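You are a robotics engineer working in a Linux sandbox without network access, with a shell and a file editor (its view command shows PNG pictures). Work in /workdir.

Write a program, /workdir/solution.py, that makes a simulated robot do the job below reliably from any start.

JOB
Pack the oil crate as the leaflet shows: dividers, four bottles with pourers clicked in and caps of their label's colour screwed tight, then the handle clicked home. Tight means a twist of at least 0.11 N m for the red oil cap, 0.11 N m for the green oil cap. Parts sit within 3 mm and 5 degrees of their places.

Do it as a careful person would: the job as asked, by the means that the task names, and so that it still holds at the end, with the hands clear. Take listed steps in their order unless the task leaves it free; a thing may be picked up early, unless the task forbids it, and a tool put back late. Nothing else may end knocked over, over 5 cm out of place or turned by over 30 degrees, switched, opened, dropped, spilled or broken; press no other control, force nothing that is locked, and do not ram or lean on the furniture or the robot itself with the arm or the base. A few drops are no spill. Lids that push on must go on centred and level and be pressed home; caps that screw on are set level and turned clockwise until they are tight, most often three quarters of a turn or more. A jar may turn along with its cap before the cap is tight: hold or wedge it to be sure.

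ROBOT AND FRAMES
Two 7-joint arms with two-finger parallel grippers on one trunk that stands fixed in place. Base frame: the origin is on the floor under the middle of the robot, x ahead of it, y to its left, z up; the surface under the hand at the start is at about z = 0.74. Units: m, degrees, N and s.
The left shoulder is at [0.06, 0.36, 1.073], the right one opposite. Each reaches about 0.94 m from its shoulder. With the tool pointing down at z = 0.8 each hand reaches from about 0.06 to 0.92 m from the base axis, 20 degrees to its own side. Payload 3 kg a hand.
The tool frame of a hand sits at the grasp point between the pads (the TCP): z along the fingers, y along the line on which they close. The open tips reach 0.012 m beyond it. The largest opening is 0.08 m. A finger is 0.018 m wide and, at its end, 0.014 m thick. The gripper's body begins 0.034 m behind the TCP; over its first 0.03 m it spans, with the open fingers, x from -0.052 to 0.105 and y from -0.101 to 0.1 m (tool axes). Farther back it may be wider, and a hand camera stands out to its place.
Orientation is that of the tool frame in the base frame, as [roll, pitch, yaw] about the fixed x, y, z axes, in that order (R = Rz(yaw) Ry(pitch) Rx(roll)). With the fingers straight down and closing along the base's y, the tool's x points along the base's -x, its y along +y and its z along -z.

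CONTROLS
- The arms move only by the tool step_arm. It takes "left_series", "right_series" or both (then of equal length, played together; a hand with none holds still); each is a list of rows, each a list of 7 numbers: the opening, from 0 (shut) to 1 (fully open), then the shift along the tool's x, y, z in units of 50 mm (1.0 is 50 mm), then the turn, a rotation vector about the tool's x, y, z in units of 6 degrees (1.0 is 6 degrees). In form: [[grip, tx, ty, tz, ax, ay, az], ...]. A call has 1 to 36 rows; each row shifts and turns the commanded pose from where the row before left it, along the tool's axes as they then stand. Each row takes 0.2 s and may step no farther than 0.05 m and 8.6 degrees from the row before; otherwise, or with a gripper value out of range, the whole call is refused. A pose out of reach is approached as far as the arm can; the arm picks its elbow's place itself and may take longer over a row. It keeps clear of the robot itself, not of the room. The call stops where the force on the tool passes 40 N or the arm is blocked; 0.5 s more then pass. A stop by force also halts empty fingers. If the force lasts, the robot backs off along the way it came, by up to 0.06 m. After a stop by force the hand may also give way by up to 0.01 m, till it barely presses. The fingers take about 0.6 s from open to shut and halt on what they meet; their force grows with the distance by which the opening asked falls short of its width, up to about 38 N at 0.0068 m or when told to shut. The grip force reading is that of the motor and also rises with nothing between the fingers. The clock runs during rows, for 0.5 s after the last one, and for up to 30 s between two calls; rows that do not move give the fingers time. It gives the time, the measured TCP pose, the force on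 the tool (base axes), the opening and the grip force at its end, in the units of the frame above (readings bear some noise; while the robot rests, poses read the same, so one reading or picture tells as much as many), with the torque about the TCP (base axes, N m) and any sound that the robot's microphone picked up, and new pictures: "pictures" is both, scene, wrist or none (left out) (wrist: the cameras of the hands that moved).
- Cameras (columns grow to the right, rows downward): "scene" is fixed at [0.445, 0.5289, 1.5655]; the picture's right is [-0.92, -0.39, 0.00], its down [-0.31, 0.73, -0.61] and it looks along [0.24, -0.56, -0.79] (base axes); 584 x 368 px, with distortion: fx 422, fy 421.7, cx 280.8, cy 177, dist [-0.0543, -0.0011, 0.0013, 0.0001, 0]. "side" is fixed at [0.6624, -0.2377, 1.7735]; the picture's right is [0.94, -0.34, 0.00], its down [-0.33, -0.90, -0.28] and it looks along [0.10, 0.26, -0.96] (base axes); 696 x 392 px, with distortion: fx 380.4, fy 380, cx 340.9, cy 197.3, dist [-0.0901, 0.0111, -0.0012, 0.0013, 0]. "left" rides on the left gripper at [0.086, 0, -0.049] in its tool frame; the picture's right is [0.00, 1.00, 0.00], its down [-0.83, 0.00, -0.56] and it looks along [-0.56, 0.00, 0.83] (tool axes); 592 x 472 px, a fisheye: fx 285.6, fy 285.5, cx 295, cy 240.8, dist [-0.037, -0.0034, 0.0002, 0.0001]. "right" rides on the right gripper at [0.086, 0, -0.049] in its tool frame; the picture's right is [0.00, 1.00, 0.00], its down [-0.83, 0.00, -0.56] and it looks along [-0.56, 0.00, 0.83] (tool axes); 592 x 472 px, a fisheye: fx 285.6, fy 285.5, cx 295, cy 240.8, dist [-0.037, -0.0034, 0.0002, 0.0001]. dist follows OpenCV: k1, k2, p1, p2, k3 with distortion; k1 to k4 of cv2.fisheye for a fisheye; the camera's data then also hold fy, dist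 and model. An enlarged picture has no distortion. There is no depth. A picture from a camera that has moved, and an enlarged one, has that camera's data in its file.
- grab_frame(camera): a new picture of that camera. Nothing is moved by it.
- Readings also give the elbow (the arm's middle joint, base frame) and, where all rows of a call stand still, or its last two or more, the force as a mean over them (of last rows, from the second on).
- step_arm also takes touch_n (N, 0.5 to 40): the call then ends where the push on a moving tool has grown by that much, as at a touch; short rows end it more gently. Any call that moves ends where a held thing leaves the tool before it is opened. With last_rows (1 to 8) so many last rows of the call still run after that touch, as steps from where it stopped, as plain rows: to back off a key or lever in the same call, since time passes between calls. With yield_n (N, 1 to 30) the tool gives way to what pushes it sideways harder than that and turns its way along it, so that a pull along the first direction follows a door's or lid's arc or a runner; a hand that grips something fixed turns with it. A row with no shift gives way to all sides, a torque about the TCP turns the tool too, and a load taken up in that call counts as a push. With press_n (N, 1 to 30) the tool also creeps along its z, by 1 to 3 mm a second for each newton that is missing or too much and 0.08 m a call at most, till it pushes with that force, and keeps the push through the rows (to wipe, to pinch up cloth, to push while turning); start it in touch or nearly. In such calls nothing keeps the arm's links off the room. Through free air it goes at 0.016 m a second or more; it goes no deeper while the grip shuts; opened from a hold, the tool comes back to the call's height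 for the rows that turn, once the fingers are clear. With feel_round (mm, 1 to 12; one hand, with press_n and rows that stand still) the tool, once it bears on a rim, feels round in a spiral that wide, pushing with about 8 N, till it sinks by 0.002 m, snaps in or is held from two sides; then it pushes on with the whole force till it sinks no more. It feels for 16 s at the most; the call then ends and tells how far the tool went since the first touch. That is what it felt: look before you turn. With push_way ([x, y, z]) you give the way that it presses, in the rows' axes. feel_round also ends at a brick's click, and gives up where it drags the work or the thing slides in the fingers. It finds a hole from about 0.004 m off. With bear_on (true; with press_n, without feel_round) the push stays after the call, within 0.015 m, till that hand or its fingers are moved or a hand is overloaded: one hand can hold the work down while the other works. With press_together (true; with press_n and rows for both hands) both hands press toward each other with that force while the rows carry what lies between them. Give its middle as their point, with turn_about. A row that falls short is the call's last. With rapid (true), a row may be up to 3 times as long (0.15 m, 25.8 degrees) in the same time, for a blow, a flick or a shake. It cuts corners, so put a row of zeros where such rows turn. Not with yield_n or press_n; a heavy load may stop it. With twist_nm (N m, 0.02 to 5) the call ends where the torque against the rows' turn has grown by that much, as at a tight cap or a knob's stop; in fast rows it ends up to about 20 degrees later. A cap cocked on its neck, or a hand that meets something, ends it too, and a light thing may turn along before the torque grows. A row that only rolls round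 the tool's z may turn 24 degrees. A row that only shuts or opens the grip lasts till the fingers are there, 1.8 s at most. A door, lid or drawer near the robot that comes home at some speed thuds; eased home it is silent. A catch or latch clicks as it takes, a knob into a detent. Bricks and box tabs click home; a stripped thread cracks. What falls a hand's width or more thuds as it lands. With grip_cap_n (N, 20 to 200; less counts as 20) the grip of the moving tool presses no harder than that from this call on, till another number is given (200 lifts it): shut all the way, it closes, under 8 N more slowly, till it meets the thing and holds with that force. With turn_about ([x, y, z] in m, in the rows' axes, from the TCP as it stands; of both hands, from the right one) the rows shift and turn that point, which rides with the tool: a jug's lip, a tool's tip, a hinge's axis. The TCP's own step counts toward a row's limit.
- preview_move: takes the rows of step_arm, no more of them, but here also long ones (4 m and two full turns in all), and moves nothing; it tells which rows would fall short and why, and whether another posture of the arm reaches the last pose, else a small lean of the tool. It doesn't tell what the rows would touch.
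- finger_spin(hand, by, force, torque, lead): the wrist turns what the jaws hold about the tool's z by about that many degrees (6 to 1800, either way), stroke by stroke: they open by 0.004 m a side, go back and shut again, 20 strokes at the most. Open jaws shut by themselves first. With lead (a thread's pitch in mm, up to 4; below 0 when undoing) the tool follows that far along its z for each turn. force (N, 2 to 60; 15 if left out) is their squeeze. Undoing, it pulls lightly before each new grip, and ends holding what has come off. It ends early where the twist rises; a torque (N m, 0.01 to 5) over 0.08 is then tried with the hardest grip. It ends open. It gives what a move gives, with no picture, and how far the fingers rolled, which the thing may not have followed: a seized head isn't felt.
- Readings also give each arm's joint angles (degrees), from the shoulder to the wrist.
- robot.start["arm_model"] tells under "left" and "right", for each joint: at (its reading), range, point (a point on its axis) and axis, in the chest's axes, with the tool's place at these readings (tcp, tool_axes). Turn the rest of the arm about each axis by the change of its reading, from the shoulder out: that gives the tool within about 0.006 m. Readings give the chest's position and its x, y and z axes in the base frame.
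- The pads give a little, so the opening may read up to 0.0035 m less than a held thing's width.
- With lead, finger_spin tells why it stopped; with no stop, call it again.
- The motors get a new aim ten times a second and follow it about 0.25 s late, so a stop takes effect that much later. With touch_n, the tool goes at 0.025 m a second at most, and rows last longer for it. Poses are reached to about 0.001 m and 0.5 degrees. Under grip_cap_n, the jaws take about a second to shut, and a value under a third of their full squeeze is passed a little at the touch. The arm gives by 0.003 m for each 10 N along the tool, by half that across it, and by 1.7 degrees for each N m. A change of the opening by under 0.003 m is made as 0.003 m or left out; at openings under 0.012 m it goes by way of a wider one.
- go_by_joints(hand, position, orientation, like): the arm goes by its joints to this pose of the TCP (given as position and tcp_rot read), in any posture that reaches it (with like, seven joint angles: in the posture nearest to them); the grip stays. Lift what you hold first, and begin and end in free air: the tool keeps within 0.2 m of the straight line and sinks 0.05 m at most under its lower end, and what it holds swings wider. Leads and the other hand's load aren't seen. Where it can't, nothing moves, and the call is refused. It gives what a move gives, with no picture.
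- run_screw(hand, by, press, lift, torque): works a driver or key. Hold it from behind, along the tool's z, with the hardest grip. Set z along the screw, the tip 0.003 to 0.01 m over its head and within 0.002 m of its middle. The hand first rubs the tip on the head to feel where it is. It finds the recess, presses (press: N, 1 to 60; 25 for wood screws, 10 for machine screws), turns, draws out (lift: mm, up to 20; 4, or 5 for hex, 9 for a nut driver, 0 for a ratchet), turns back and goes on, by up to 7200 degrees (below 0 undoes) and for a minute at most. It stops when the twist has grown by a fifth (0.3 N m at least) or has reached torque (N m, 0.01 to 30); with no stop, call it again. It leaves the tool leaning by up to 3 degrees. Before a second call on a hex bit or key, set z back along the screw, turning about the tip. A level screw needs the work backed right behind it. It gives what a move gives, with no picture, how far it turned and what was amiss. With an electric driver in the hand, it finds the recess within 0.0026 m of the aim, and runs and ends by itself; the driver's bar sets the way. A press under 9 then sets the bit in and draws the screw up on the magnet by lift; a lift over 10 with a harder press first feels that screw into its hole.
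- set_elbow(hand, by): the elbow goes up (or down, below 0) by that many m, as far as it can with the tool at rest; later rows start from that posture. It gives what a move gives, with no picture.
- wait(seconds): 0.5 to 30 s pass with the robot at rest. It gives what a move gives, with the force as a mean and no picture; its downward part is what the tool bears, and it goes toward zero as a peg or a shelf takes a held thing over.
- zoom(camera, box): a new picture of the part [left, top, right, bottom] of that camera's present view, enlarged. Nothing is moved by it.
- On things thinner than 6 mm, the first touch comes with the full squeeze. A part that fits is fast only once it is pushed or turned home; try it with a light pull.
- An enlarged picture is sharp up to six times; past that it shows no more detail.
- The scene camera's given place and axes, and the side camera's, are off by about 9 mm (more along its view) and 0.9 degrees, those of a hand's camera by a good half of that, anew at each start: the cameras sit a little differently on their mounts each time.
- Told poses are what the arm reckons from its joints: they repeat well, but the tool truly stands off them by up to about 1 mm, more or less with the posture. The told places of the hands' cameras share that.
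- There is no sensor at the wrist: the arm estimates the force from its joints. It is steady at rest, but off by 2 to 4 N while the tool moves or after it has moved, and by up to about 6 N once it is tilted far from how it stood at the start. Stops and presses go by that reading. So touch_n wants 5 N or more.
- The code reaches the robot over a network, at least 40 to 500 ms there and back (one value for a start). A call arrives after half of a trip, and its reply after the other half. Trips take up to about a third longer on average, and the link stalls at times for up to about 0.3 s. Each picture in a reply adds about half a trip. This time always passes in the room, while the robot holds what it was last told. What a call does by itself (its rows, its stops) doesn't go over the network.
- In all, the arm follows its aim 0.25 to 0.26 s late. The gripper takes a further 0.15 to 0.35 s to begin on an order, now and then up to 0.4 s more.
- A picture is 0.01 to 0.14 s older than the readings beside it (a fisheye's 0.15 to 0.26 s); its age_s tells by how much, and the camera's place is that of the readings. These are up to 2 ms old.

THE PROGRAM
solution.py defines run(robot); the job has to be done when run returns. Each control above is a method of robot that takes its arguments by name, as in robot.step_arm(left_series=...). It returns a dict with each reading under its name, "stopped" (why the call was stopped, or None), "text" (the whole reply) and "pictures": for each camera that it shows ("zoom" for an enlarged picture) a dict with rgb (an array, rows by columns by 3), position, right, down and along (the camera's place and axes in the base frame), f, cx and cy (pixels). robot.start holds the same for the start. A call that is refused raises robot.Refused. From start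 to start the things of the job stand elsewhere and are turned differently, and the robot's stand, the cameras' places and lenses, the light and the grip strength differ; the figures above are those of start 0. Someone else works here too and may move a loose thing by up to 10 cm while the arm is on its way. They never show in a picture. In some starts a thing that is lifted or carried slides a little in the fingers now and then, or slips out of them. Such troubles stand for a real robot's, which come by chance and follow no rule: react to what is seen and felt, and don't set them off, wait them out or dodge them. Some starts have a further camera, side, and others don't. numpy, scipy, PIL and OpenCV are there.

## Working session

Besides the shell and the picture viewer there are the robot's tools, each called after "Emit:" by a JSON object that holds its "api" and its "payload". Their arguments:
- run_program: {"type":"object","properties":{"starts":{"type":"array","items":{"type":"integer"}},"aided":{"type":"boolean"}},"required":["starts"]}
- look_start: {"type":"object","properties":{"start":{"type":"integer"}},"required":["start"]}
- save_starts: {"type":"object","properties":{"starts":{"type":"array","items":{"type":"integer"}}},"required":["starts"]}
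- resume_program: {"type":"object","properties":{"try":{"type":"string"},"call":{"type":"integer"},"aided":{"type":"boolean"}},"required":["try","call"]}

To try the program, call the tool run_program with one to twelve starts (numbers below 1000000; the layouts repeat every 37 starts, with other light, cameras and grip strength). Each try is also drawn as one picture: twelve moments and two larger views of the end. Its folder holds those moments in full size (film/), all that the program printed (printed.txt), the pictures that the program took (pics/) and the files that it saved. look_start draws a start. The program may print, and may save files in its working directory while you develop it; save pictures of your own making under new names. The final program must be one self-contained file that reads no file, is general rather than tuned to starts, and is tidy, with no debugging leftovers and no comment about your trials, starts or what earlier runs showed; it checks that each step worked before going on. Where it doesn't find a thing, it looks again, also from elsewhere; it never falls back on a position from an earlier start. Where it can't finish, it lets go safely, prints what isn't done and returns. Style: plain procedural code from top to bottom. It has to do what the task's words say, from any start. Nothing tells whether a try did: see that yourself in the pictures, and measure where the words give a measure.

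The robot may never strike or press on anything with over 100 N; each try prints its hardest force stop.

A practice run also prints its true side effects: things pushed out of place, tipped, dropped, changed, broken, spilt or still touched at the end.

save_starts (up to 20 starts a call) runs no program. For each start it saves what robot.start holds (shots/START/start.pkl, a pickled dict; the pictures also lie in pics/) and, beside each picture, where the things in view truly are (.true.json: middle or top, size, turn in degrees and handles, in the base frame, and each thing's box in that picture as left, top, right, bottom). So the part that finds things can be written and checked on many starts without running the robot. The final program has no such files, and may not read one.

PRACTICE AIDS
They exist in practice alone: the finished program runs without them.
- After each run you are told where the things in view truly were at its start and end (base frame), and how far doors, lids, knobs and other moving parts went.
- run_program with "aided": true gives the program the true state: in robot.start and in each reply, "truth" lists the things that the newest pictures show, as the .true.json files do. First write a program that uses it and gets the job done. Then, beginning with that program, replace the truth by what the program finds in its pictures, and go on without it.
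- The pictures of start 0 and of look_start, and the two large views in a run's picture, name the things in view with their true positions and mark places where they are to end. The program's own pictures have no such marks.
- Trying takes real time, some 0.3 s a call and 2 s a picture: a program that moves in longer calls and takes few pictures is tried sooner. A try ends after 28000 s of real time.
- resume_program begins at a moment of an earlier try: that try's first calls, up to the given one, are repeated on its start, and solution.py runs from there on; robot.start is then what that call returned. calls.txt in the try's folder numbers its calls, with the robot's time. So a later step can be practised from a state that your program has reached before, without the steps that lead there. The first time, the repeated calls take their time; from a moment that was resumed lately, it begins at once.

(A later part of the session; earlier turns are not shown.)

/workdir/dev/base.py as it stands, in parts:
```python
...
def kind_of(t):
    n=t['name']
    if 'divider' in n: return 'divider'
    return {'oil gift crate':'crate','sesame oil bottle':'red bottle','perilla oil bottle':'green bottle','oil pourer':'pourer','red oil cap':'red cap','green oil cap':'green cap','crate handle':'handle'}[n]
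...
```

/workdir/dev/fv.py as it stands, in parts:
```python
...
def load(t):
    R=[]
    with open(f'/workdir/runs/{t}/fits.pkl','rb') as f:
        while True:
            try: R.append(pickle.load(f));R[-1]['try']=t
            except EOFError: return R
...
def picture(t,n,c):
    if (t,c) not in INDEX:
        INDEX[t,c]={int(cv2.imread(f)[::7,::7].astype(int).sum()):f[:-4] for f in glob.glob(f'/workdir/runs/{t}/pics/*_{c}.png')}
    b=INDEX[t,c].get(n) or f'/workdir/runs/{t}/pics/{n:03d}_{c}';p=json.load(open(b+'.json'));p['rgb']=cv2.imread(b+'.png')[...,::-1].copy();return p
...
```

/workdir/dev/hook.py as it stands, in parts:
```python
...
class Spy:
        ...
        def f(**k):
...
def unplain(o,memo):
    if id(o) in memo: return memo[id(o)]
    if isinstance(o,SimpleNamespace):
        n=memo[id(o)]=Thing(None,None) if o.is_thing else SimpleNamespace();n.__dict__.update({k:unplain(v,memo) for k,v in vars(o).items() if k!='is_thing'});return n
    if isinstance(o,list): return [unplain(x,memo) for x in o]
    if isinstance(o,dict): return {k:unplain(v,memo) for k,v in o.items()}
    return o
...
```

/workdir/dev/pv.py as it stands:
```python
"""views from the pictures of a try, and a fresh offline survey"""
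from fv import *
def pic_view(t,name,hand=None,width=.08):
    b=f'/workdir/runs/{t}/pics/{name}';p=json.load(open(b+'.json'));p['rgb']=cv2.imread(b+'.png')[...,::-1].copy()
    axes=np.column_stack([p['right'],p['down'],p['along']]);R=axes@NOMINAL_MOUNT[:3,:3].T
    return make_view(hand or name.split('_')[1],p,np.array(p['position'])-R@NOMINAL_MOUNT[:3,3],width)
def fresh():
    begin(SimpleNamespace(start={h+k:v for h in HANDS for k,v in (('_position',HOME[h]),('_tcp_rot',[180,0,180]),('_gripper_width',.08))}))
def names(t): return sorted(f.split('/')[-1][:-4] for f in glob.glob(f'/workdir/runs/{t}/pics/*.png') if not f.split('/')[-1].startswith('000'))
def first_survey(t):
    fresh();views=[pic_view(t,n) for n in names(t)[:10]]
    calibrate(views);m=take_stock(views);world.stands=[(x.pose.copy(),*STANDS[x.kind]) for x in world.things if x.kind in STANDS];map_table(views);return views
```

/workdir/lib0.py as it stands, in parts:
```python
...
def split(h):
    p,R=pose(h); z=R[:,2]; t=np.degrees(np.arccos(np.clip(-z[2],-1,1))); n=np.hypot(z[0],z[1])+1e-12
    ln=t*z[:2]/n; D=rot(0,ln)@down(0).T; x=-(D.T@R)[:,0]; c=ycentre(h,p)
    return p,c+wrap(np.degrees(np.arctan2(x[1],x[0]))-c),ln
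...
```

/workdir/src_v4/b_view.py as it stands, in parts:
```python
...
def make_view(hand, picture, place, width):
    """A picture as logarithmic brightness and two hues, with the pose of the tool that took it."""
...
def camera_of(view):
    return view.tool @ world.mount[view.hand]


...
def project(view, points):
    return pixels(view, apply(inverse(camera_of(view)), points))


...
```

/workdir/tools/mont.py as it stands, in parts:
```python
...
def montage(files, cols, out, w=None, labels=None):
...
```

Emit:
{"api": "run_program", "payload": {"starts": [2,3,4,5,7,8,13,14,15,16,19,20], "aided": true}}

```text
start 2: the program ran to its end; ended at 183 s after 62 calls; force stops 1, the hardest at 40 N; side effects: none; picture: runs/036_start2/film.png
truly, at the start (base frame, m): oil gift crate middle [0.705, -0.045, 0.773], turned -74.0 degrees; slotted divider middle [0.795, 0.218, 0.773], turned -87.0 degrees; slotted divider middle [0.84, 0.22, 0.773], turned -87.0 degrees; sesame oil bottle middle [0.726, 0.226, 0.809], turned -109.0 degrees; sesame oil bottle middle [0.755, -0.36, 0.809], turned -39.0 degrees; perilla oil bottle middle [0.7, 0.143, 0.809], turned 128.0 degrees; perilla oil bottle middle [0.744, -0.24, 0.809], turned -90.0 degrees; oil pourer middle [0.584, 0.316, 0.756], turned 117.0 degrees; red oil cap middle [0.625, 0.123, 0.76], turned -87.0 degrees; oil pourer middle [0.687, -0.376, 0.756], turned 102.0 degrees; red oil cap middle [0.66, -0.245, 0.76], turned -128.0 degrees; oil pourer middle [0.604, 0.187, 0.756], turned -63.0 degrees; green oil cap middle [0.649, 0.291, 0.76], turned -167.0 degrees; oil pourer middle [0.648, -0.39, 0.756], turned 174.0 degrees; green oil cap middle [0.678, -0.472, 0.755], turned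 -168.0 degrees; crate handle middle [0.83, -0.325, 0.825], turned -90.0 degrees
truly, at the end (base frame, m): oil gift crate middle [0.705, -0.045, 0.773], turned -74.0 degrees; slotted divider middle [0.795, 0.218, 0.773], turned -87.0 degrees; slotted divider middle [0.84, 0.22, 0.773], turned -87.0 degrees; sesame oil bottle middle [0.716, 0.227, 0.809], turned -108.0 degrees; sesame oil bottle middle [0.755, -0.36, 0.809], turned -39.0 degrees; perilla oil bottle middle [0.698, 0.144, 0.809], turned 128.0 degrees; perilla oil bottle middle [0.744, -0.24, 0.809], turned -90.0 degrees; oil pourer middle [0.584, 0.316, 0.756], turned 117.0 degrees; red oil cap middle [0.625, 0.123, 0.76], turned -87.0 degrees; oil pourer middle [0.687, -0.376, 0.756], turned 102.0 degrees; red oil cap middle [0.66, -0.245, 0.76], turned -128.0 degrees; oil pourer middle [0.604, 0.187, 0.756], turned -63.0 degrees; green oil cap middle [0.65, 0.291, 0.76], turned -167.0 degrees; oil pourer middle [0.665, -0.337, 0.756], turned 167.0 degrees; green oil cap middle [0.678, -0.472, 0.755], turned -168.0 degrees; crate handle middle [0.83, -0.325, 0.825], turned -90.0 degrees

start 3: the program ran to its end; ended at 230 s after 83 calls; force stops 0; side effects: none; picture: runs/036_start3/film.png
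truly, at the start (base frame, m): oil gift crate middle [0.579, -0.15, 0.773], turned 176.0 degrees; slotted divider middle [0.698, 0.113, 0.773], turned -91.0 degrees; slotted divider middle [0.743, 0.112, 0.773], turned -91.0 degrees; sesame oil bottle middle [0.624, 0.164, 0.809], turned -91.0 degrees; sesame oil bottle middle [0.62, -0.425, 0.809], turned -90.0 degrees; perilla oil bottle middle [0.641, 0.075, 0.809], turned 124.0 degrees; perilla oil bottle middle [0.587, -0.308, 0.809], turned -49.0 degrees; oil pourer middle [0.524, 0.168, 0.756], turned -14.0 degrees; red oil cap middle [0.456, 0.113, 0.755], turned 100.0 degrees; oil pourer middle [0.587, -0.374, 0.756], turned -10.0 degrees; red oil cap middle [0.515, -0.321, 0.76], turned 82.0 degrees; oil pourer middle [0.454, 0.04, 0.751], turned 80.0 degrees; green oil cap middle [0.61, 0.282, 0.755], turned -60.0 degrees; oil pourer middle [0.527, -0.39, 0.756], turned 35.0 degrees; green oil cap middle [0.552, -0.462, 0.76], turned -169.0 degrees; crate handle middle [0.73, -0.375, 0.825], turned -90.0 degrees
truly, at the end (base frame, m): oil gift crate middle [0.576, -0.175, 0.773], turned 170.0 degrees; slotted divider middle [0.565, -0.047, 0.75], turned -150.0 degrees; slotted divider middle [0.743, 0.112, 0.773], turned -91.0 degrees; sesame oil bottle middle [0.624, 0.164, 0.809], turned -91.0 degrees; sesame oil bottle middle [0.621, -0.426, 0.809], turned -90.0 degrees; perilla oil bottle middle [0.658, -0.1, 0.763], turned -62.0 degrees; perilla oil bottle middle [0.587, -0.308, 0.809], turned -49.0 degrees; oil pourer middle [0.525, 0.168, 0.756], turned -14.0 degrees; red oil cap middle [0.456, 0.113, 0.755], turned 100.0 degrees; oil pourer middle [0.587, -0.374, 0.756], turned -10.0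 degrees; red oil cap middle [0.515, -0.321, 0.76], turned 82.0 degrees; oil pourer middle [0.454, 0.04, 0.751], turned 80.0 degrees; green oil cap middle [0.664, 0.304, 0.756], turned 159.0 degrees; oil pourer middle [0.527, -0.39, 0.756], turned 35.0 degrees; green oil cap middle [0.552, -0.462, 0.76], turned -169.0 degrees; crate handle middle [0.669, -0.119, 0.791], turned -83.0 degrees

start 4: the program ran to its end; ended at 239 s after 74 calls; force stops 0; side effects: none; picture: runs/036_start4/film.png
truly, at the start (base frame, m): oil gift crate middle [0.633, 0.044, 0.773], turned 124.0 degrees; slotted divider middle [0.695, 0.285, 0.773], turned -90.0 degrees; slotted divider middle [0.74, 0.285, 0.773], turned -90.0 degrees; sesame oil bottle middle [0.646, 0.31, 0.809], turned 94.0 degrees; sesame oil bottle middle [0.603, -0.271, 0.809], turned -91.0 degrees; perilla oil bottle middle [0.588, 0.21, 0.809], turned -28.0 degrees; perilla oil bottle middle [0.618, -0.14, 0.809], turned 92.0 degrees; oil pourer middle [0.539, 0.432, 0.751], turned -157.0 degrees; red oil cap middle [0.516, 0.223, 0.76], turned -102.0 degrees; oil pourer middle [0.533, -0.247, 0.756], turned -91.0 degrees; red oil cap middle [0.511, -0.177, 0.76], turned -134.0 degrees; oil pourer middle [0.452, 0.236, 0.751], turned 53.0 degrees; green oil cap middle [0.505, 0.33, 0.76], turned 169.0 degrees; oil pourer middle [0.564, -0.181, 0.756], turned 153.0 degrees; green oil cap middle [0.472, -0.363, 0.755], turned -43.0 degrees; crate handle middle [0.714, -0.224, 0.825], turned -91.0 degrees
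truly, at the end (base frame, m): oil gift crate middle [0.631, 0.076, 0.773], turned 114.0 degrees; slotted divider middle [0.7, 0.29, 0.773], turned -90.0 degrees; slotted divider middle [0.71, 0.207, 0.747], turned -169.0 degrees; sesame oil bottle middle [0.647, 0.311, 0.809], turned 96.0 degrees; sesame oil bottle middle [0.603, -0.271, 0.809], turned -91.0 degrees; perilla oil bottle middle [0.653, 0.251, 0.79], turned -31.0 degrees; perilla oil bottle middle [0.616, -0.028, 0.806], turned 98.0 degrees; oil pourer middle [0.539, 0.432, 0.751], turned -157.0 degrees; red oil cap middle [0.529, 0.268, 0.761], turned -15.0 degrees; oil pourer middle [0.533, -0.247, 0.756], turned -91.0 degrees; red oil cap middle [0.511, -0.177, 0.76], turned -134.0 degrees; oil pourer middle [0.559, 0.122, 0.751], turned 51.0 degrees; green oil cap middle [0.506, 0.33, 0.76], turned 169.0 degrees; oil pourer middle [0.564, -0.181, 0.756], turned 153.0 degrees; green oil cap middle [0.472, -0.366, 0.755], turned -44.0 degrees; crate handle middle [0.714, -0.224, 0.825], turned -91.0 degrees

start 5: the program ran to its end; ended at 248 s after 80 calls; force stops 0; side effects: none; picture: runs/036_start5/film.png
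truly, at the start (base frame, m): oil gift crate middle [0.642, 0.004, 0.773], turned 103.0 degrees; slotted divider middle [0.695, 0.285, 0.773], turned -90.0 degrees; slotted divider middle [0.74, 0.285, 0.773], turned -90.0 degrees; sesame oil bottle middle [0.625, 0.319, 0.809], turned 6.0 degrees; sesame oil bottle middle [0.627, -0.287, 0.809], turned 3.0 degrees; perilla oil bottle middle [0.62, 0.194, 0.809], turned 68.0 degrees; perilla oil bottle middle [0.654, -0.205, 0.809], turned 116.0 degrees; oil pourer middle [0.562, 0.344, 0.756], turned -45.0 degrees; red oil cap middle [0.537, 0.214, 0.76], turned -124.0 degrees; oil pourer middle [0.55, -0.253, 0.756], turned -90.0 degrees; red oil cap middle [0.52, -0.14, 0.76], turned -90.0 degrees; oil pourer middle [0.447, 0.242, 0.751], turned -63.0 degrees; green oil cap middle [0.496, 0.303, 0.76], turned 27.0 degrees; oil pourer middle [0.582, -0.184, 0.756], turned 25.0 degrees; green oil cap middle [0.492, -0.252, 0.76], turned -33.0 degrees; crate handle middle [0.73, -0.225, 0.825], turned -90.0 degrees
truly, at the end (base frame, m): oil gift crate middle [0.642, 0.004, 0.773], turned 103.0 degrees; slotted divider middle [0.663, 0.263, 0.769], turned -96.0 degrees; slotted divider middle [0.742, 0.287, 0.773], turned -90.0 degrees; sesame oil bottle middle [0.625, 0.319, 0.809], turned 6.0 degrees; sesame oil bottle middle [0.627, -0.288, 0.809], turned 3.0 degrees; perilla oil bottle middle [0.619, 0.194, 0.809], turned 68.0 degrees; perilla oil bottle middle [0.654, -0.205, 0.809], turned 116.0 degrees; oil pourer middle [0.562, 0.344, 0.756], turned -45.0 degrees; red oil cap middle [0.537, 0.214, 0.76], turned -124.0 degrees; oil pourer middle [0.552, -0.254, 0.756], turned -90.0 degrees; red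 oil cap middle [0.52, -0.14, 0.76], turned -90.0 degrees; oil pourer middle [0.447, 0.242, 0.751], turned -63.0 degrees; green oil cap middle [0.579, 0.285, 0.76], turned 27.0 degrees; oil pourer middle [0.582, -0.184, 0.756], turned 25.0 degrees; green oil cap middle [0.492, -0.252, 0.76], turned -33.0 degrees; crate handle middle [0.73, -0.225, 0.825], turned -90.0 degrees

start 7: the program ran to its end; ended at 220 s after 79 calls; force stops 1, the hardest at 40 N; side effects: none; picture: runs/036_start7/film.png
truly, at the start (base frame, m): oil gift crate middle [0.645, -0.146, 0.773], turned 91.0 degrees; slotted divider middle [0.678, 0.146, 0.773], turned -87.0 degrees; slotted divider middle [0.723, 0.148, 0.773], turned -87.0 degrees; sesame oil bottle middle [0.6, 0.178, 0.809], turned -127.0 degrees; sesame oil bottle middle [0.627, -0.435, 0.809], turned 127.0 degrees; perilla oil bottle middle [0.637, 0.1, 0.809], turned -176.0 degrees; perilla oil bottle middle [0.657, -0.332, 0.809], turned -118.0 degrees; oil pourer middle [0.494, -0.01, 0.751], turned 49.0 degrees; red oil cap middle [0.478, 0.051, 0.76], turned -105.0 degrees; oil pourer middle [0.55, -0.403, 0.756], turned -90.0 degrees; red oil cap middle [0.52, -0.29, 0.76], turned -90.0 degrees; oil pourer middle [0.534, 0.111, 0.756], turned -87.0 degrees; green oil cap middle [0.485, 0.161, 0.76], turned 55.0 degrees; oil pourer middle [0.564, -0.29, 0.756], turned -106.0 degrees; green oil cap middle [0.501, -0.375, 0.76], turned 25.0 degrees; crate handle middle [0.73, -0.375, 0.825], turned -90.0 degrees
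truly, at the end (base frame, m): oil gift crate middle [0.645, -0.146, 0.773], turned 91.0 degrees; slotted divider middle [0.678, 0.146, 0.773], turned -87.0 degrees; slotted divider middle [0.688, -0.001, 0.778], turned -86.0 degrees; sesame oil bottle middle [0.598, 0.179, 0.809], turned -127.0 degrees; sesame oil bottle middle [0.627, -0.435, 0.809], turned 127.0 degrees; perilla oil bottle middle [0.641, 0.1, 0.809], turned -177.0 degrees; perilla oil bottle middle [0.657, -0.332, 0.809], turned -118.0 degrees; oil pourer middle [0.494, -0.01, 0.751], turned 49.0 degrees; red oil cap middle [0.478, 0.051, 0.76], turned -105.0 degrees; oil pourer middle [0.55, -0.403, 0.756], turned -90.0 degrees; red oil cap middle [0.52, -0.29, 0.76], turned -90.0 degrees; oil pourer middle [0.534, 0.111, 0.756], turned -87.0 degrees; green oil cap middle [0.485, 0.161, 0.76], turned 55.0 degrees; oil pourer middle [0.564, -0.29, 0.756], turned -106.0 degrees; green oil cap middle [0.595, -0.227, 0.755], turned 25.0 degrees; crate handle middle [0.698, -0.158, 0.782], turned -67.0 degrees

start 8: the program ran to its end; ended at 293 s after 104 calls; force stops 0; side effects: none; picture: runs/036_start8/film.png
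truly, at the start (base frame, m): oil gift crate middle [0.701, -0.122, 0.773], turned -71.0 degrees; slotted divider middle [0.795, 0.135, 0.773], turned -90.0 degrees; slotted divider middle [0.84, 0.135, 0.773], turned -90.0 degrees; sesame oil bottle middle [0.717, 0.2, 0.809], turned -54.0 degrees; sesame oil bottle middle [0.648, -0.39, 0.809], turned 106.0 degrees; perilla oil bottle middle [0.726, 0.059, 0.809], turned -177.0 degrees; perilla oil bottle middle [0.723, -0.295, 0.809], turned -114.0 degrees; oil pourer middle [0.626, 0.166, 0.756], turned -36.0 degrees; red oil cap middle [0.554, 0.045, 0.755], turned 115.0 degrees; oil pourer middle [0.719, -0.358, 0.756], turned -13.0 degrees; red oil cap middle [0.625, -0.276, 0.76], turned -87.0 degrees; oil pourer middle [0.622, 0.103, 0.756], turned 28.0 degrees; green oil cap middle [0.729, 0.281, 0.755], turned 23.0 degrees; oil pourer middle [0.662, -0.321, 0.756], turned -57.0 degrees; green oil cap middle [0.56, -0.521, 0.755], turned 32.0 degrees; crate handle middle [0.83, -0.375, 0.825], turned -90.0 degrees
truly, at the end (base frame, m): oil gift crate middle [0.701, -0.122, 0.773], turned -71.0 degrees; slotted divider middle [0.68, -0.117, 0.785], turned -179.0 degrees; slotted divider middle [0.837, 0.135, 0.773], turned -90.0 degrees; sesame oil bottle middle [0.718, 0.201, 0.809], turned -54.0 degrees; sesame oil bottle middle [0.648, -0.39, 0.809], turned 106.0 degrees; perilla oil bottle middle [0.723, 0.056, 0.809], turned -177.0 degrees; perilla oil bottle middle [0.723, -0.295, 0.809], turned -114.0 degrees; oil pourer middle [0.682, -0.169, 0.759], turned 75.0 degrees; red oil cap middle [0.598, -0.075, 0.755], turned -155.0 degrees; oil pourer middle [0.719, -0.358, 0.756], turned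 -13.0 degrees; red oil cap middle [0.625, -0.276, 0.76], turned -87.0 degrees; oil pourer middle [0.622, 0.103, 0.756], turned 28.0 degrees; green oil cap middle [0.729, 0.281, 0.755], turned 23.0 degrees; oil pourer middle [0.662, -0.321, 0.756], turned -57.0 degrees; green oil cap middle [0.56, -0.521, 0.755], turned 32.0 degrees; crate handle middle [0.83, -0.375, 0.825], turned -90.0 degrees

start 13: the program ran to its end; ended at 223 s after 78 calls; force stops 0; side effects: none; picture: runs/036_start13/film.png
truly, at the start (base frame, m): oil gift crate middle [0.69, -0.073, 0.773], turned -176.0 degrees; slotted divider middle [0.695, 0.185, 0.773], turned -90.0 degrees; slotted divider middle [0.74, 0.185, 0.773], turned -90.0 degrees; sesame oil bottle middle [0.645, 0.273, 0.809], turned -104.0 degrees; sesame oil bottle middle [0.61, -0.382, 0.809], turned -89.0 degrees; perilla oil bottle middle [0.594, 0.113, 0.809], turned 59.0 degrees; perilla oil bottle middle [0.619, -0.315, 0.809], turned -109.0 degrees; oil pourer middle [0.55, 0.213, 0.756], turned -90.0 degrees; red oil cap middle [0.496, 0.192, 0.76], turned 135.0 degrees; oil pourer middle [0.539, -0.362, 0.756], turned -89.0 degrees; red oil cap middle [0.518, -0.147, 0.755], turned 117.0 degrees; oil pourer middle [0.457, 0.123, 0.751], turned -130.0 degrees; green oil cap middle [0.54, 0.269, 0.76], turned -150.0 degrees; oil pourer middle [0.538, -0.306, 0.756], turned -89.0 degrees; green oil cap middle [0.491, -0.312, 0.76], turned 83.0 degrees; crate handle middle [0.719, -0.33, 0.825], turned -89.0 degrees
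truly, at the end (base frame, m): oil gift crate middle [0.691, -0.073, 0.773], turned -176.0 degrees; slotted divider middle [0.628, 0.012, 0.742], turned -172.0 degrees; slotted divider middle [0.769, 0.156, 0.757], turned -91.0 degrees; sesame oil bottle middle [0.735, 0.255, 0.768], turned -102.0 degrees; sesame oil bottle middle [0.61, -0.382, 0.809], turned -89.0 degrees; perilla oil bottle middle [0.636, 0.134, 0.773], turned 4.0 degrees; perilla oil bottle middle [0.619, -0.315, 0.809], turned -109.0 degrees; oil pourer middle [0.567, 0.175, 0.756], turned -90.0 degrees; red oil cap middle [0.496, 0.192, 0.76], turned 135.0 degrees; oil pourer middle [0.539, -0.362, 0.756], turned -89.0 degrees; red oil cap middle [0.521, -0.151, 0.755], turned 116.0 degrees; oil pourer middle [0.457, 0.123, 0.751], turned -130.0 degrees; green oil cap middle [0.54, 0.269, 0.76], turned -150.0 degrees; oil pourer middle [0.538, -0.306, 0.756], turned -89.0 degrees; green oil cap middle [0.491, -0.312, 0.76], turned 83.0 degrees; crate handle middle [0.719, -0.33, 0.825], turned -89.0 degrees

start 14: the program ran to its end; ended at 242 s after 87 calls; force stops 0; side effects: oil pourer0 on the floor; picture: runs/036_start14/film.png
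truly, at the start (base frame, m): oil gift crate middle [0.795, -0.03, 0.773], turned -10.0 degrees; slotted divider middle [0.8, 0.254, 0.773], turned -91.0 degrees; slotted divider middle [0.845, 0.254, 0.773], turned -91.0 degrees; sesame oil bottle middle [0.734, 0.322, 0.809], turned -163.0 degrees; sesame oil bottle middle [0.707, -0.329, 0.809], turned -15.0 degrees; perilla oil bottle middle [0.73, 0.217, 0.809], turned 89.0 degrees; perilla oil bottle middle [0.651, -0.192, 0.809], turned -18.0 degrees; oil pourer middle [0.566, 0.087, 0.751], turned -111.0 degrees; red oil cap middle [0.646, 0.224, 0.76], turned -137.0 degrees; oil pourer middle [0.62, -0.296, 0.756], turned -86.0 degrees; red oil cap middle [0.61, -0.128, 0.755], turned 60.0 degrees; oil pourer middle [0.552, 0.129, 0.751], turned -7.0 degrees; green oil cap middle [0.658, 0.281, 0.76], turned -163.0 degrees; oil pourer middle [0.711, -0.198, 0.756], turned 43.0 degrees; green oil cap middle [0.62, -0.36, 0.76], turned -90.0 degrees; crate handle middle [0.83, -0.275, 0.825], turned -90.0 degrees
truly, at the end (base frame, m): oil gift crate middle [0.795, -0.03, 0.773], turned -10.0 degrees; slotted divider middle [0.794, 0.255, 0.773], turned -91.0 degrees; slotted divider middle [0.813, 0.221, 0.767], turned -91.0 degrees; sesame oil bottle middle [0.821, 0.347, 0.768], turned 25.0 degrees; sesame oil bottle middle [0.708, -0.33, 0.809], turned -15.0 degrees; perilla oil bottle middle [0.728, 0.218, 0.809], turned 89.0 degrees; perilla oil bottle middle [0.651, -0.192, 0.809], turned -18.0 degrees; oil pourer middle [0.316, 0.232, 0.011], turned -139.0 degrees; red oil cap middle [0.644, 0.224, 0.76], turned -137.0 degrees; oil pourer middle [0.62, -0.296, 0.756], turned -86.0 degrees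; red oil cap middle [0.61, -0.128, 0.755], turned 60.0 degrees; oil pourer middle [0.552, 0.129, 0.751], turned -7.0 degrees; green oil cap middle [0.739, 0.315, 0.76], turned -164.0 degrees; oil pourer middle [0.711, -0.198, 0.756], turned 43.0 degrees; green oil cap middle [0.62, -0.36, 0.76], turned -90.0 degrees; crate handle middle [0.811, -0.195, 0.822], turned -90.0 degrees

start 15: the program ran to its end; ended at 253 s after 90 calls; force stops 0; side effects: none; picture: runs/036_start15/film.png
truly, at the start (base frame, m): oil gift crate middle [0.682, -0.103, 0.773], turned 75.0 degrees; slotted divider middle [0.695, 0.185, 0.773], turned -90.0 degrees; slotted divider middle [0.74, 0.185, 0.773], turned -90.0 degrees; sesame oil bottle middle [0.581, 0.256, 0.809], turned 105.0 degrees; sesame oil bottle middle [0.621, -0.373, 0.809], turned 116.0 degrees; perilla oil bottle middle [0.62, 0.153, 0.809], turned -22.0 degrees; perilla oil bottle middle [0.647, -0.274, 0.809], turned -48.0 degrees; oil pourer middle [0.604, 0.329, 0.751], turned 23.0 degrees; red oil cap middle [0.492, 0.154, 0.76], turned 48.0 degrees; oil pourer middle [0.531, -0.332, 0.756], turned -148.0 degrees; red oil cap middle [0.523, -0.258, 0.76], turned -96.0 degrees; oil pourer middle [0.556, 0.131, 0.756], turned -48.0 degrees; green oil cap middle [0.452, 0.223, 0.755], turned 18.0 degrees; oil pourer middle [0.51, -0.13, 0.751], turned -173.0 degrees; green oil cap middle [0.49, -0.38, 0.76], turned -63.0 degrees; crate handle middle [0.723, -0.365, 0.825], turned -96.0 degrees
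truly, at the end (base frame, m): oil gift crate middle [0.682, -0.103, 0.773], turned 75.0 degrees; slotted divider middle [0.673, 0.175, 0.757], turned -113.0 degrees; slotted divider middle [0.743, 0.184, 0.773], turned -90.0 degrees; sesame oil bottle middle [0.581, 0.255, 0.809], turned 105.0 degrees; sesame oil bottle middle [0.621, -0.373, 0.809], turned 116.0 degrees; perilla oil bottle middle [0.581, 0.011, 0.768], turned -26.0 degrees; perilla oil bottle middle [0.647, -0.274, 0.809], turned -48.0 degrees; oil pourer middle [0.604, 0.329, 0.751], turned 23.0 degrees; red oil cap middle [0.492, 0.154, 0.76], turned 48.0 degrees; oil pourer middle [0.531, -0.332, 0.756], turned -148.0 degrees; red oil cap middle [0.523, -0.258, 0.76], turned -96.0 degrees; oil pourer middle [0.556, 0.131, 0.756], turned -48.0 degrees; green oil cap middle [0.619, -0.022, 0.755], turned 75.0 degrees; oil pourer middle [0.578, -0.145, 0.751], turned 152.0 degrees; green oil cap middle [0.49, -0.38, 0.76], turned -63.0 degrees; crate handle middle [0.723, -0.365, 0.825], turned -96.0 degrees

start 16: the program ran to its end; ended at 247 s after 79 calls; force stops 1, the hardest at 40 N; side effects: none; picture: runs/036_start16/film.png
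truly, at the start (base frame, m): oil gift crate middle [0.792, -0.115, 0.773], turned -22.0 degrees; slotted divider middle [0.785, 0.15, 0.773], turned -88.0 degrees; slotted divider middle [0.83, 0.151, 0.773], turned -88.0 degrees; sesame oil bottle middle [0.709, 0.197, 0.809], turned -88.0 degrees; sesame oil bottle middle [0.651, -0.346, 0.809], turned 94.0 degrees; perilla oil bottle middle [0.737, 0.074, 0.809], turned -65.0 degrees; perilla oil bottle middle [0.759, -0.4, 0.809], turned -118.0 degrees; oil pourer middle [0.567, -0.012, 0.751], turned 78.0 degrees; red oil cap middle [0.651, 0.06, 0.76], turned -146.0 degrees; oil pourer middle [0.65, -0.403, 0.756], turned -90.0 degrees; red oil cap middle [0.71, -0.323, 0.76], turned 25.0 degrees; oil pourer middle [0.626, 0.146, 0.756], turned -13.0 degrees; green oil cap middle [0.621, 0.218, 0.76], turned 57.0 degrees; oil pourer middle [0.624, -0.23, 0.751], turned 47.0 degrees; green oil cap middle [0.612, -0.522, 0.755], turned 46.0 degrees; crate handle middle [0.83, -0.375, 0.825], turned -90.0 degrees
truly, at the end (base frame, m): oil gift crate middle [0.792, -0.115, 0.773], turned -22.0 degrees; slotted divider middle [0.784, 0.159, 0.759], turned -108.0 degrees; slotted divider middle [0.782, 0.032, 0.755], turned -131.0 degrees; sesame oil bottle middle [0.709, 0.197, 0.809], turned -88.0 degrees; sesame oil bottle middle [0.684, -0.206, 0.768], turned -90.0 degrees; perilla oil bottle middle [0.739, 0.073, 0.809], turned -65.0 degrees; perilla oil bottle middle [0.759, -0.4, 0.809], turned -118.0 degrees; oil pourer middle [0.557, -0.008, 0.751], turned 76.0 degrees; red oil cap middle [0.651, 0.06, 0.76], turned -146.0 degrees; oil pourer middle [0.65, -0.403, 0.756], turned -90.0 degrees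; red oil cap middle [0.71, -0.323, 0.76], turned 25.0 degrees; oil pourer middle [0.538, -0.05, 0.751], turned 8.0 degrees; green oil cap middle [0.621, 0.218, 0.76], turned 57.0 degrees; oil pourer middle [0.624, -0.23, 0.751], turned 47.0 degrees; green oil cap middle [0.612, -0.522, 0.755], turned 46.0 degrees; crate handle middle [0.83, -0.375, 0.825], turned -90.0 degrees

start 19: the program ran to its end; ended at 194 s after 58 calls; force stops 1, the hardest at 46 N; side effects: none; picture: runs/036_start19/film.png
truly, at the start (base frame, m): oil gift crate middle [0.662, 0.016, 0.773], turned -96.0 degrees; slotted divider middle [0.695, 0.285, 0.773], turned -90.0 degrees; slotted divider middle [0.74, 0.285, 0.773], turned -90.0 degrees; sesame oil bottle middle [0.62, 0.335, 0.809], turned -90.0 degrees; sesame oil bottle middle [0.598, -0.287, 0.809], turned -92.0 degrees; perilla oil bottle middle [0.637, 0.267, 0.809], turned 165.0 degrees; perilla oil bottle middle [0.528, -0.154, 0.809], turned 34.0 degrees; oil pourer middle [0.574, 0.431, 0.751], turned -163.0 degrees; red oil cap middle [0.451, 0.175, 0.755], turned -39.0 degrees; oil pourer middle [0.529, -0.262, 0.756], turned -92.0 degrees; red oil cap middle [0.525, -0.015, 0.755], turned -82.0 degrees; oil pourer middle [0.456, 0.245, 0.751], turned -18.0 degrees; green oil cap middle [0.541, 0.317, 0.76], turned 43.0 degrees; oil pourer middle [0.524, -0.216, 0.756], turned 108.0 degrees; green oil cap middle [0.531, -0.318, 0.76], turned 52.0 degrees; crate handle middle [0.71, -0.24, 0.825], turned -92.0 degrees
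truly, at the end (base frame, m): oil gift crate middle [0.662, 0.016, 0.773], turned -96.0 degrees; slotted divider middle [0.695, 0.285, 0.773], turned -90.0 degrees; slotted divider middle [0.74, 0.285, 0.773], turned -90.0 degrees; sesame oil bottle middle [0.62, 0.335, 0.809], turned -90.0 degrees; sesame oil bottle middle [0.609, -0.29, 0.809], turned -102.0 degrees; perilla oil bottle middle [0.639, 0.267, 0.809], turned 165.0 degrees; perilla oil bottle middle [0.528, -0.154, 0.809], turned 34.0 degrees; oil pourer middle [0.574, 0.431, 0.751], turned -163.0 degrees; red oil cap middle [0.451, 0.175, 0.755], turned -39.0 degrees; oil pourer middle [0.529, -0.262, 0.756], turned -92.0 degrees; red oil cap middle [0.525, -0.015, 0.755], turned -82.0 degrees; oil pourer middle [0.456, 0.245, 0.751], turned -18.0 degrees; green oil cap middle [0.541, 0.317, 0.76], turned 43.0 degrees; oil pourer middle [0.524, -0.216, 0.756], turned 108.0 degrees; green oil cap middle [0.531, -0.318, 0.76], turned 52.0 degrees; crate handle middle [0.71, -0.24, 0.825], turned -92.0 degrees

start 20: the program ran to its end; ended at 186 s after 68 calls; force stops 0; side effects: none; picture: runs/036_start20/film.png
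truly, at the start (base frame, m): oil gift crate middle [0.611, 0.033, 0.773], turned -73.0 degrees; slotted divider middle [0.745, 0.285, 0.773], turned -90.0 degrees; slotted divider middle [0.79, 0.285, 0.773], turned -90.0 degrees; sesame oil bottle middle [0.668, 0.378, 0.809], turned -88.0 degrees; sesame oil bottle middle [0.592, -0.256, 0.809], turned 147.0 degrees; perilla oil bottle middle [0.676, 0.26, 0.809], turned 145.0 degrees; perilla oil bottle middle [0.662, -0.129, 0.809], turned -98.0 degrees; oil pourer middle [0.6, 0.313, 0.756], turned -90.0 degrees; red oil cap middle [0.582, 0.179, 0.76], turned -50.0 degrees; oil pourer middle [0.677, -0.224, 0.756], turned -104.0 degrees; red oil cap middle [0.57, -0.14, 0.76], turned -90.0 degrees; oil pourer middle [0.544, 0.25, 0.756], turned -147.0 degrees; green oil cap middle [0.503, 0.326, 0.755], turned 65.0 degrees; oil pourer middle [0.578, -0.198, 0.756], turned 103.0 degrees; green oil cap middle [0.665, -0.332, 0.76], turned -120.0 degrees; crate handle middle [0.78, -0.225, 0.825], turned -90.0 degrees
truly, at the end (base frame, m): oil gift crate middle [0.613, 0.021, 0.773], turned -79.0 degrees; slotted divider middle [0.745, 0.285, 0.773], turned -90.0 degrees; slotted divider middle [0.793, 0.287, 0.773], turned -90.0 degrees; sesame oil bottle middle [0.67, 0.376, 0.809], turned -89.0 degrees; sesame oil bottle middle [0.592, -0.256, 0.809], turned 147.0 degrees; perilla oil bottle middle [0.637, 0.119, 0.808], turned 156.0 degrees; perilla oil bottle middle [0.662, -0.129, 0.809], turned -98.0 degrees; oil pourer middle [0.603, 0.232, 0.756], turned -90.0 degrees; red oil cap middle [0.582, 0.179, 0.76], turned -50.0 degrees; oil pourer middle [0.677, -0.224, 0.756], turned -104.0 degrees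; red oil cap middle [0.57, -0.14, 0.76], turned -90.0 degrees; oil pourer middle [0.544, 0.25, 0.756], turned -147.0 degrees; green oil cap middle [0.577, 0.123, 0.755], turned 64.0 degrees; oil pourer middle [0.578, -0.198, 0.756], turned 103.0 degrees; green oil cap middle [0.665, -0.332, 0.76], turned -120.0 degrees; crate handle middle [0.78, -0.225, 0.825], turned -90.0 degrees
```

```bash
cd /workdir && for d in runs/036_*; do echo "== $d"; grep -h "DROP\|LIES\|TROUBLE\|Error" $d/log.txt | sed 's/  */ /g' | cut -d' ' -f3- | cut -c1-100 | tr '\n' '|'; echo; done
```

```text
== runs/036_start13
DROP divider 7 10 [ 0.69 -0.07 0.88]|DROP green bottle 7 11 [ 0.67 -0.04 1.03]|DROP red cap 4 10 [ 0.59 -0.12 0.94]|DROP pourer 5 13 [0.6 0.11 0.94]|DROP divider 0 10 [0.74 0.18 0.88]|DROP red bottle 1 12 [0.65 0.23 0.96]|LIES divider [0.628, 0.012, 0.742] -172.0 90 [0.74, 0.745]|LIES divider [0.769, 0.156, 0.757] -91.0 83 [0.751, 0.763]|LIES red bottle [0.735, 0.255, 0.768] -102.0 90 [0.745, 0.792]|LIES green bottle [0.636, 0.134, 0.773] 4.0 90 [0.74, 0.807]|LIES pourer [0.567, 0.175, 0.756] -90.0 0 [0.745, 0.768]|LIES red cap [0.521, -0.151, 0.755] 116.0 0 [0.74, 0.77]|
== runs/036_start14
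DROP divider 3 11 [0.82 0.16 0.88]|DROP red bottle 3 14 [0.74 0.29 1.03]|TROUBLE the green cap isn't where it was|DROP pourer 4 11 [0.63 0.05 0.94]|TROUBLE the fingers didn't close well on the divider|DROP red bottle 0 11 [ 0.71 -0.33 0.96]|DROP handle 6 11 [ 0.79 -0.12 1.06]|LIES divider [0.794, 0.255, 0.773] -91.0 8 [0.745, 0.801]|LIES divider [0.813, 0.221, 0.767] -91.0 140 [0.744, 0.79]|LIES red bottle [0.821, 0.347, 0.768] 25.0 90 [0.745, 0.792]|LIES red bottle [0.708, -0.33, 0.809] -15.0 0 [0.745, 0.873]|LIES pourer [0.316, 0.232, 0.011] -139.0 63 [-0.008, 0.03]|LIES green cap [0.739, 0.315, 0.76] -164.0 0 [0.745, 0.775]|LIES handle [0.811, -0.195, 0.822] -90.0 2 [0.74, 0.905]|
== runs/036_start15
DROP divider 2 11 [0.72 0.13 0.88]|DROP green bottle 5 12 [0.65 0.04 1.03]|DROP green cap 11 15 [ 0.66 -0.07 0.94]|DROP pourer 6 10 [ 0.65 -0.11 0.94]|DROP divider 2 11 [0.69 0.11 0.88]|DROP red bottle 0 15 [0.58 0.26 1. ]|LIES divider [0.673, 0.175, 0.757] -113.0 79 [0.745, 0.769]|LIES divider [0.743, 0.184, 0.773] -90.0 172 [0.745, 0.801]|LIES red bottle [0.581, 0.255, 0.809] 105.0 0 [0.745, 0.873]|LIES green bottle [0.581, 0.011, 0.768] -26.0 100 [0.732, 0.804]|LIES green cap [0.619, -0.022, 0.755] 75.0 180 [0.74, 0.77]|LIES pourer [0.578, -0.145, 0.751] 152.0 113 [0.732, 0.769]|
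== runs/036_start16
DROP divider 3 14 [0.78 0.1 0.95]|DROP green bottle 0 9 [0.74 0.07 1. ]|TROUBLE the arm was stopped: stopped in row 23 (right hand): the force on the tool passed its limit |DROP pourer 10 13 [ 0.79 -0.12 0.94]|DROP divider 3 9 [0.78 0.03 0.88]|DROP red bottle 4 10 [ 0.73 -0.22 0.96]|LIES divider [0.784, 0.159, 0.759] -108.0 90 [0.757, 0.762]|LIES divider [0.782, 0.032, 0.755] -131.0 85 [0.745, 0.764]|LIES red bottle [0.684, -0.206, 0.768] -90.0 103 [0.731, 0.805]|LIES green bottle [0.739, 0.073, 0.809] -65.0 0 [0.745, 0.873]|LIES pourer [0.557, -0.008, 0.751] 76.0 0 [0.74, 0.763]|LIES red cap [0.651, 0.06, 0.76] -146.0 0 [0.745, 0.775]|LIES pourer [0.538, -0.05, 0.751] 8.0 113 [0.732, 0.769]|
== runs/036_start19
DROP red bottle 0 11 [ 0.6 -0.29 0.96]|DROP red cap 0 12 [0.45 0.18 0.9 ]|TROUBLE the arm was stopped: stopped in row 19 (right hand): the force on the tool passed its limit |DROP green bottle 0 12 [0.64 0.27 1. ]|LIES red bottle [0.609, -0.29, 0.809] -102.0 0 [0.745, 0.873]|LIES green bottle [0.639, 0.267, 0.809] 165.0 0 [0.745, 0.873]|LIES red cap [0.451, 0.175, 0.755] -39.0 0 [0.74, 0.77]|LIES pourer [0.529, -0.262, 0.756] -92.0 0 [0.745, 0.768]|
== runs/036_start2
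DROP red bottle 1 12 [0.73 0.23 1.03]|DROP green cap 2 14 [0.65 0.29 0.94]|TROUBLE the pourer isn't where it was|TROUBLE the arm was stopped: stopped in row 21 (left hand): the force on the tool passed its limit a|DROP green bottle 2 8 [0.7 0.07 0.96]|LIES divider [0.795, 0.218, 0.773] -87.0 0 [0.745, 0.801]|LIES red bottle [0.716, 0.227, 0.809] -108.0 0 [0.745, 0.873]|LIES green bottle [0.698, 0.144, 0.809] 128.0 0 [0.745, 0.873]|LIES green cap [0.65, 0.291, 0.76] -167.0 0 [0.745, 0.775]|LIES pourer [0.665, -0.337, 0.756] 167.0 0 [0.745, 0.768]|
== runs/036_start20
DROP divider 0 12 [0.79 0.31 0.88]|DROP red bottle 3 14 [0.66 0.34 1.03]|DROP green cap 9 13 [0.6 0.07 0.94]|DROP pourer 6 13 [0.61 0.17 0.94]|DROP green bottle 5 9 [0.62 0.07 0.95]|LIES crate [0.613, 0.021, 0.773] -79.0 0 [0.74, 0.806]|LIES divider [0.793, 0.287, 0.773] -90.0 172 [0.745, 0.801]|LIES red bottle [0.67, 0.376, 0.809] -89.0 0 [0.745, 0.873]|LIES green bottle [0.637, 0.119, 0.808] 156.0 29 [0.738, 0.878]|LIES pourer [0.603, 0.232, 0.756] -90.0 0 [0.745, 0.768]|LIES green cap [0.577, 0.123, 0.755] 64.0 0 [0.74, 0.77]|
== runs/036_start3
DROP green bottle 6 11 [ 0.6 -0.08 1.03]|DROP green cap 3 16 [0.61 0.24 0.94]|DROP pourer 0 14 [0.52 0.17 0.9 ]|DROP divider 6 10 [ 0.59 -0.11 0.88]|DROP red bottle 0 15 [ 0.62 -0.42 0.99]|DROP handle 9 12 [ 0.58 -0.15 1.06]|LIES crate [0.576, -0.175, 0.773] 170.0 0 [0.74, 0.806]|LIES divider [0.565, -0.047, 0.75] -150.0 82 [0.74, 0.761]|LIES red bottle [0.621, -0.426, 0.809] -90.0 0 [0.745, 0.873]|LIES green bottle [0.658, -0.1, 0.763] -62.0 90 [0.74, 0.787]|LIES pourer [0.525, 0.168, 0.756] -14.0 0 [0.745, 0.768]|LIES green cap [0.664, 0.304, 0.756] 159.0 90 [0.734, 0.779]|LIES handle [0.669, -0.119, 0.791] -83.0 123 [0.74, 0.842]|
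== runs/036_start4
DROP divider 4 9 [0.67 0.12 0.88]|DROP green bottle 1 10 [0.59 0.21 1.03]|DROP red cap 0 11 [0.52 0.22 0.9 ]|DROP pourer 8 12 [0.61 0.07 0.94]|DROP green bottle 5 10 [ 0.63 -0.03 1.03]|LIES crate [0.631, 0.076, 0.773] 114.0 0 [0.74, 0.806]|LIES divider [0.7, 0.29, 0.773] -90.0 10 [0.745, 0.801]|LIES divider [0.71, 0.207, 0.747] -169.0 90 [0.745, 0.75]|LIES green bottle [0.653, 0.251, 0.79] -31.0 73 [0.74, 0.84]|LIES green bottle [0.616, -0.028, 0.806] 98.0 29 [0.739, 0.874]|LIES red cap [0.529, 0.268, 0.761] -15.0 90 [0.744, 0.778]|LIES pourer [0.559, 0.122, 0.751] 51.0 0 [0.74, 0.763]|
== runs/036_start5
DROP divider 1 10 [0.73 0.22 0.88]|DROP red bottle 1 13 [ 0.63 -0.29 1.03]|TROUBLE the green cap isn't where it was|DROP pourer 0 12 [ 0.55 -0.25 0.9 ]|DROP divider 4 13 [0.67 0.15 0.92]|TROUBLE the green bottle slipped out of the right hand|LIES divider [0.663, 0.263, 0.769] -96.0 35 [0.744, 0.793]|LIES divider [0.742, 0.287, 0.773] -90.0 176 [0.745, 0.801]|LIES red bottle [0.627, -0.288, 0.809] 3.0 0 [0.745, 0.873]|LIES green bottle [0.619, 0.194, 0.809] 68.0 0 [0.745, 0.873]|LIES pourer [0.552, -0.254, 0.756] -90.0 0 [0.745, 0.768]|LIES green cap [0.579, 0.285, 0.76] 27.0 0 [0.745, 0.775]|
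== runs/036_start7
DROP red bottle 4 17 [0.61 0.1 1.02]|DROP green cap 8 12 [ 0.62 -0.18 0.94]|TROUBLE the arm was stopped: stopped in row 18 (left hand): the force on the tool passed its limit a|DROP divider 5 11 [ 0.67 -0.03 0.88]|DROP green bottle 2 12 [0.64 0.1 1.03]|DROP handle 8 12 [ 0.66 -0.18 1.06]|LIES divider [0.688, -0.001, 0.778] -86.0 168 [0.74, 0.816]|LIES red bottle [0.598, 0.179, 0.809] -127.0 0 [0.745, 0.873]|LIES green bottle [0.641, 0.1, 0.809] -177.0 0 [0.745, 0.873]|LIES pourer [0.534, 0.111, 0.756] -87.0 0 [0.745, 0.768]|LIES green cap [0.595, -0.227, 0.755] 25.0 0 [0.74, 0.77]|LIES handle [0.698, -0.158, 0.782] -67.0 90 [0.74, 0.824]|
== runs/036_start8
DROP divider 11 15 [ 0.7 -0.12 0.91]|DROP red bottle 1 16 [0.72 0.2 1.02]|DROP red cap 6 11 [ 0.65 -0.07 0.94]|DROP pourer 10 13 [ 0.7 -0.12 0.94]|DROP divider 0 14 [0.84 0.14 0.92]|DROP green bottle 2 10 [0.72 0.06 1.03]|DROP handle 4 13 [ 0.8 -0.31 1.06]|LIES divider [0.68, -0.117, 0.785] -179.0 99 [0.748, 0.822]|LIES divider [0.837, 0.135, 0.773] -90.0 172 [0.745, 0.801]|LIES red bottle [0.718, 0.201, 0.809] -54.0 0 [0.745, 0.873]|LIES green bottle [0.723, 0.056, 0.809] -177.0 0 [0.745, 0.873]|LIES pourer [0.682, -0.169, 0.759] 75.0 113 [0.74, 0.777]|LIES red cap [0.598, -0.075, 0.755] -155.0 180 [0.74, 0.77]|LIES handle [0.83, -0.375, 0.825] -90.0 0 [0.745, 0.905]|
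```

```bash
cd /workdir && cat > dev/dv.py <<'E'
"""drop data set"""
from pv import *
def view_of(t,ref):
    (n,c),h,place,w=ref;p=picture(t,n,c);return make_view(h,p,place,w)
def drops(t):
    d=pickle.load(open(f'/workdir/runs/{t}/drops.pkl','rb'));vars(world).update(unplain(d['world'],{}))
    d['views']=[view_of(t,r) for r in d['survey']];d['near']=[(x,[view_of(t,r) for r in rs]) for x,rs in d['close']];return d
TRIES=sorted(f.split('/')[-2] for f in glob.glob('/workdir/runs/03[6-9]_*/drops.pkl'))
def crop(v,p,size=.1,out=300):
    c=project(v,np.array([p]))[0];h=size*285/np.linalg.norm(camera_of(v)[:3,3]-p);k=out/2/h
    return cv2.warpAffine(bgr(v),np.array([[k,0,out/2-k*c[0]],[0,k,out/2-k*c[1]]]),(out,out),flags=cv2.INTER_CUBIC)
if __name__=='__main__':
    ims=[];lab=[]
    for t in TRIES:
        d=drops(t)
        for x,vs in d['near']:
            if 3<x['tilt']<177 and vs:
                ims.append(crop(vs[len(vs)//2],np.array(x['centre']),.11,280));lab.append('%s %s t%d'%(t[9:],kind_of(x),x['tilt']))
    print(len(ims));montage(ims,7,'/workdir/view/a.png',None,lab)
E
cd dev && python dv.py
```

```text
31
```

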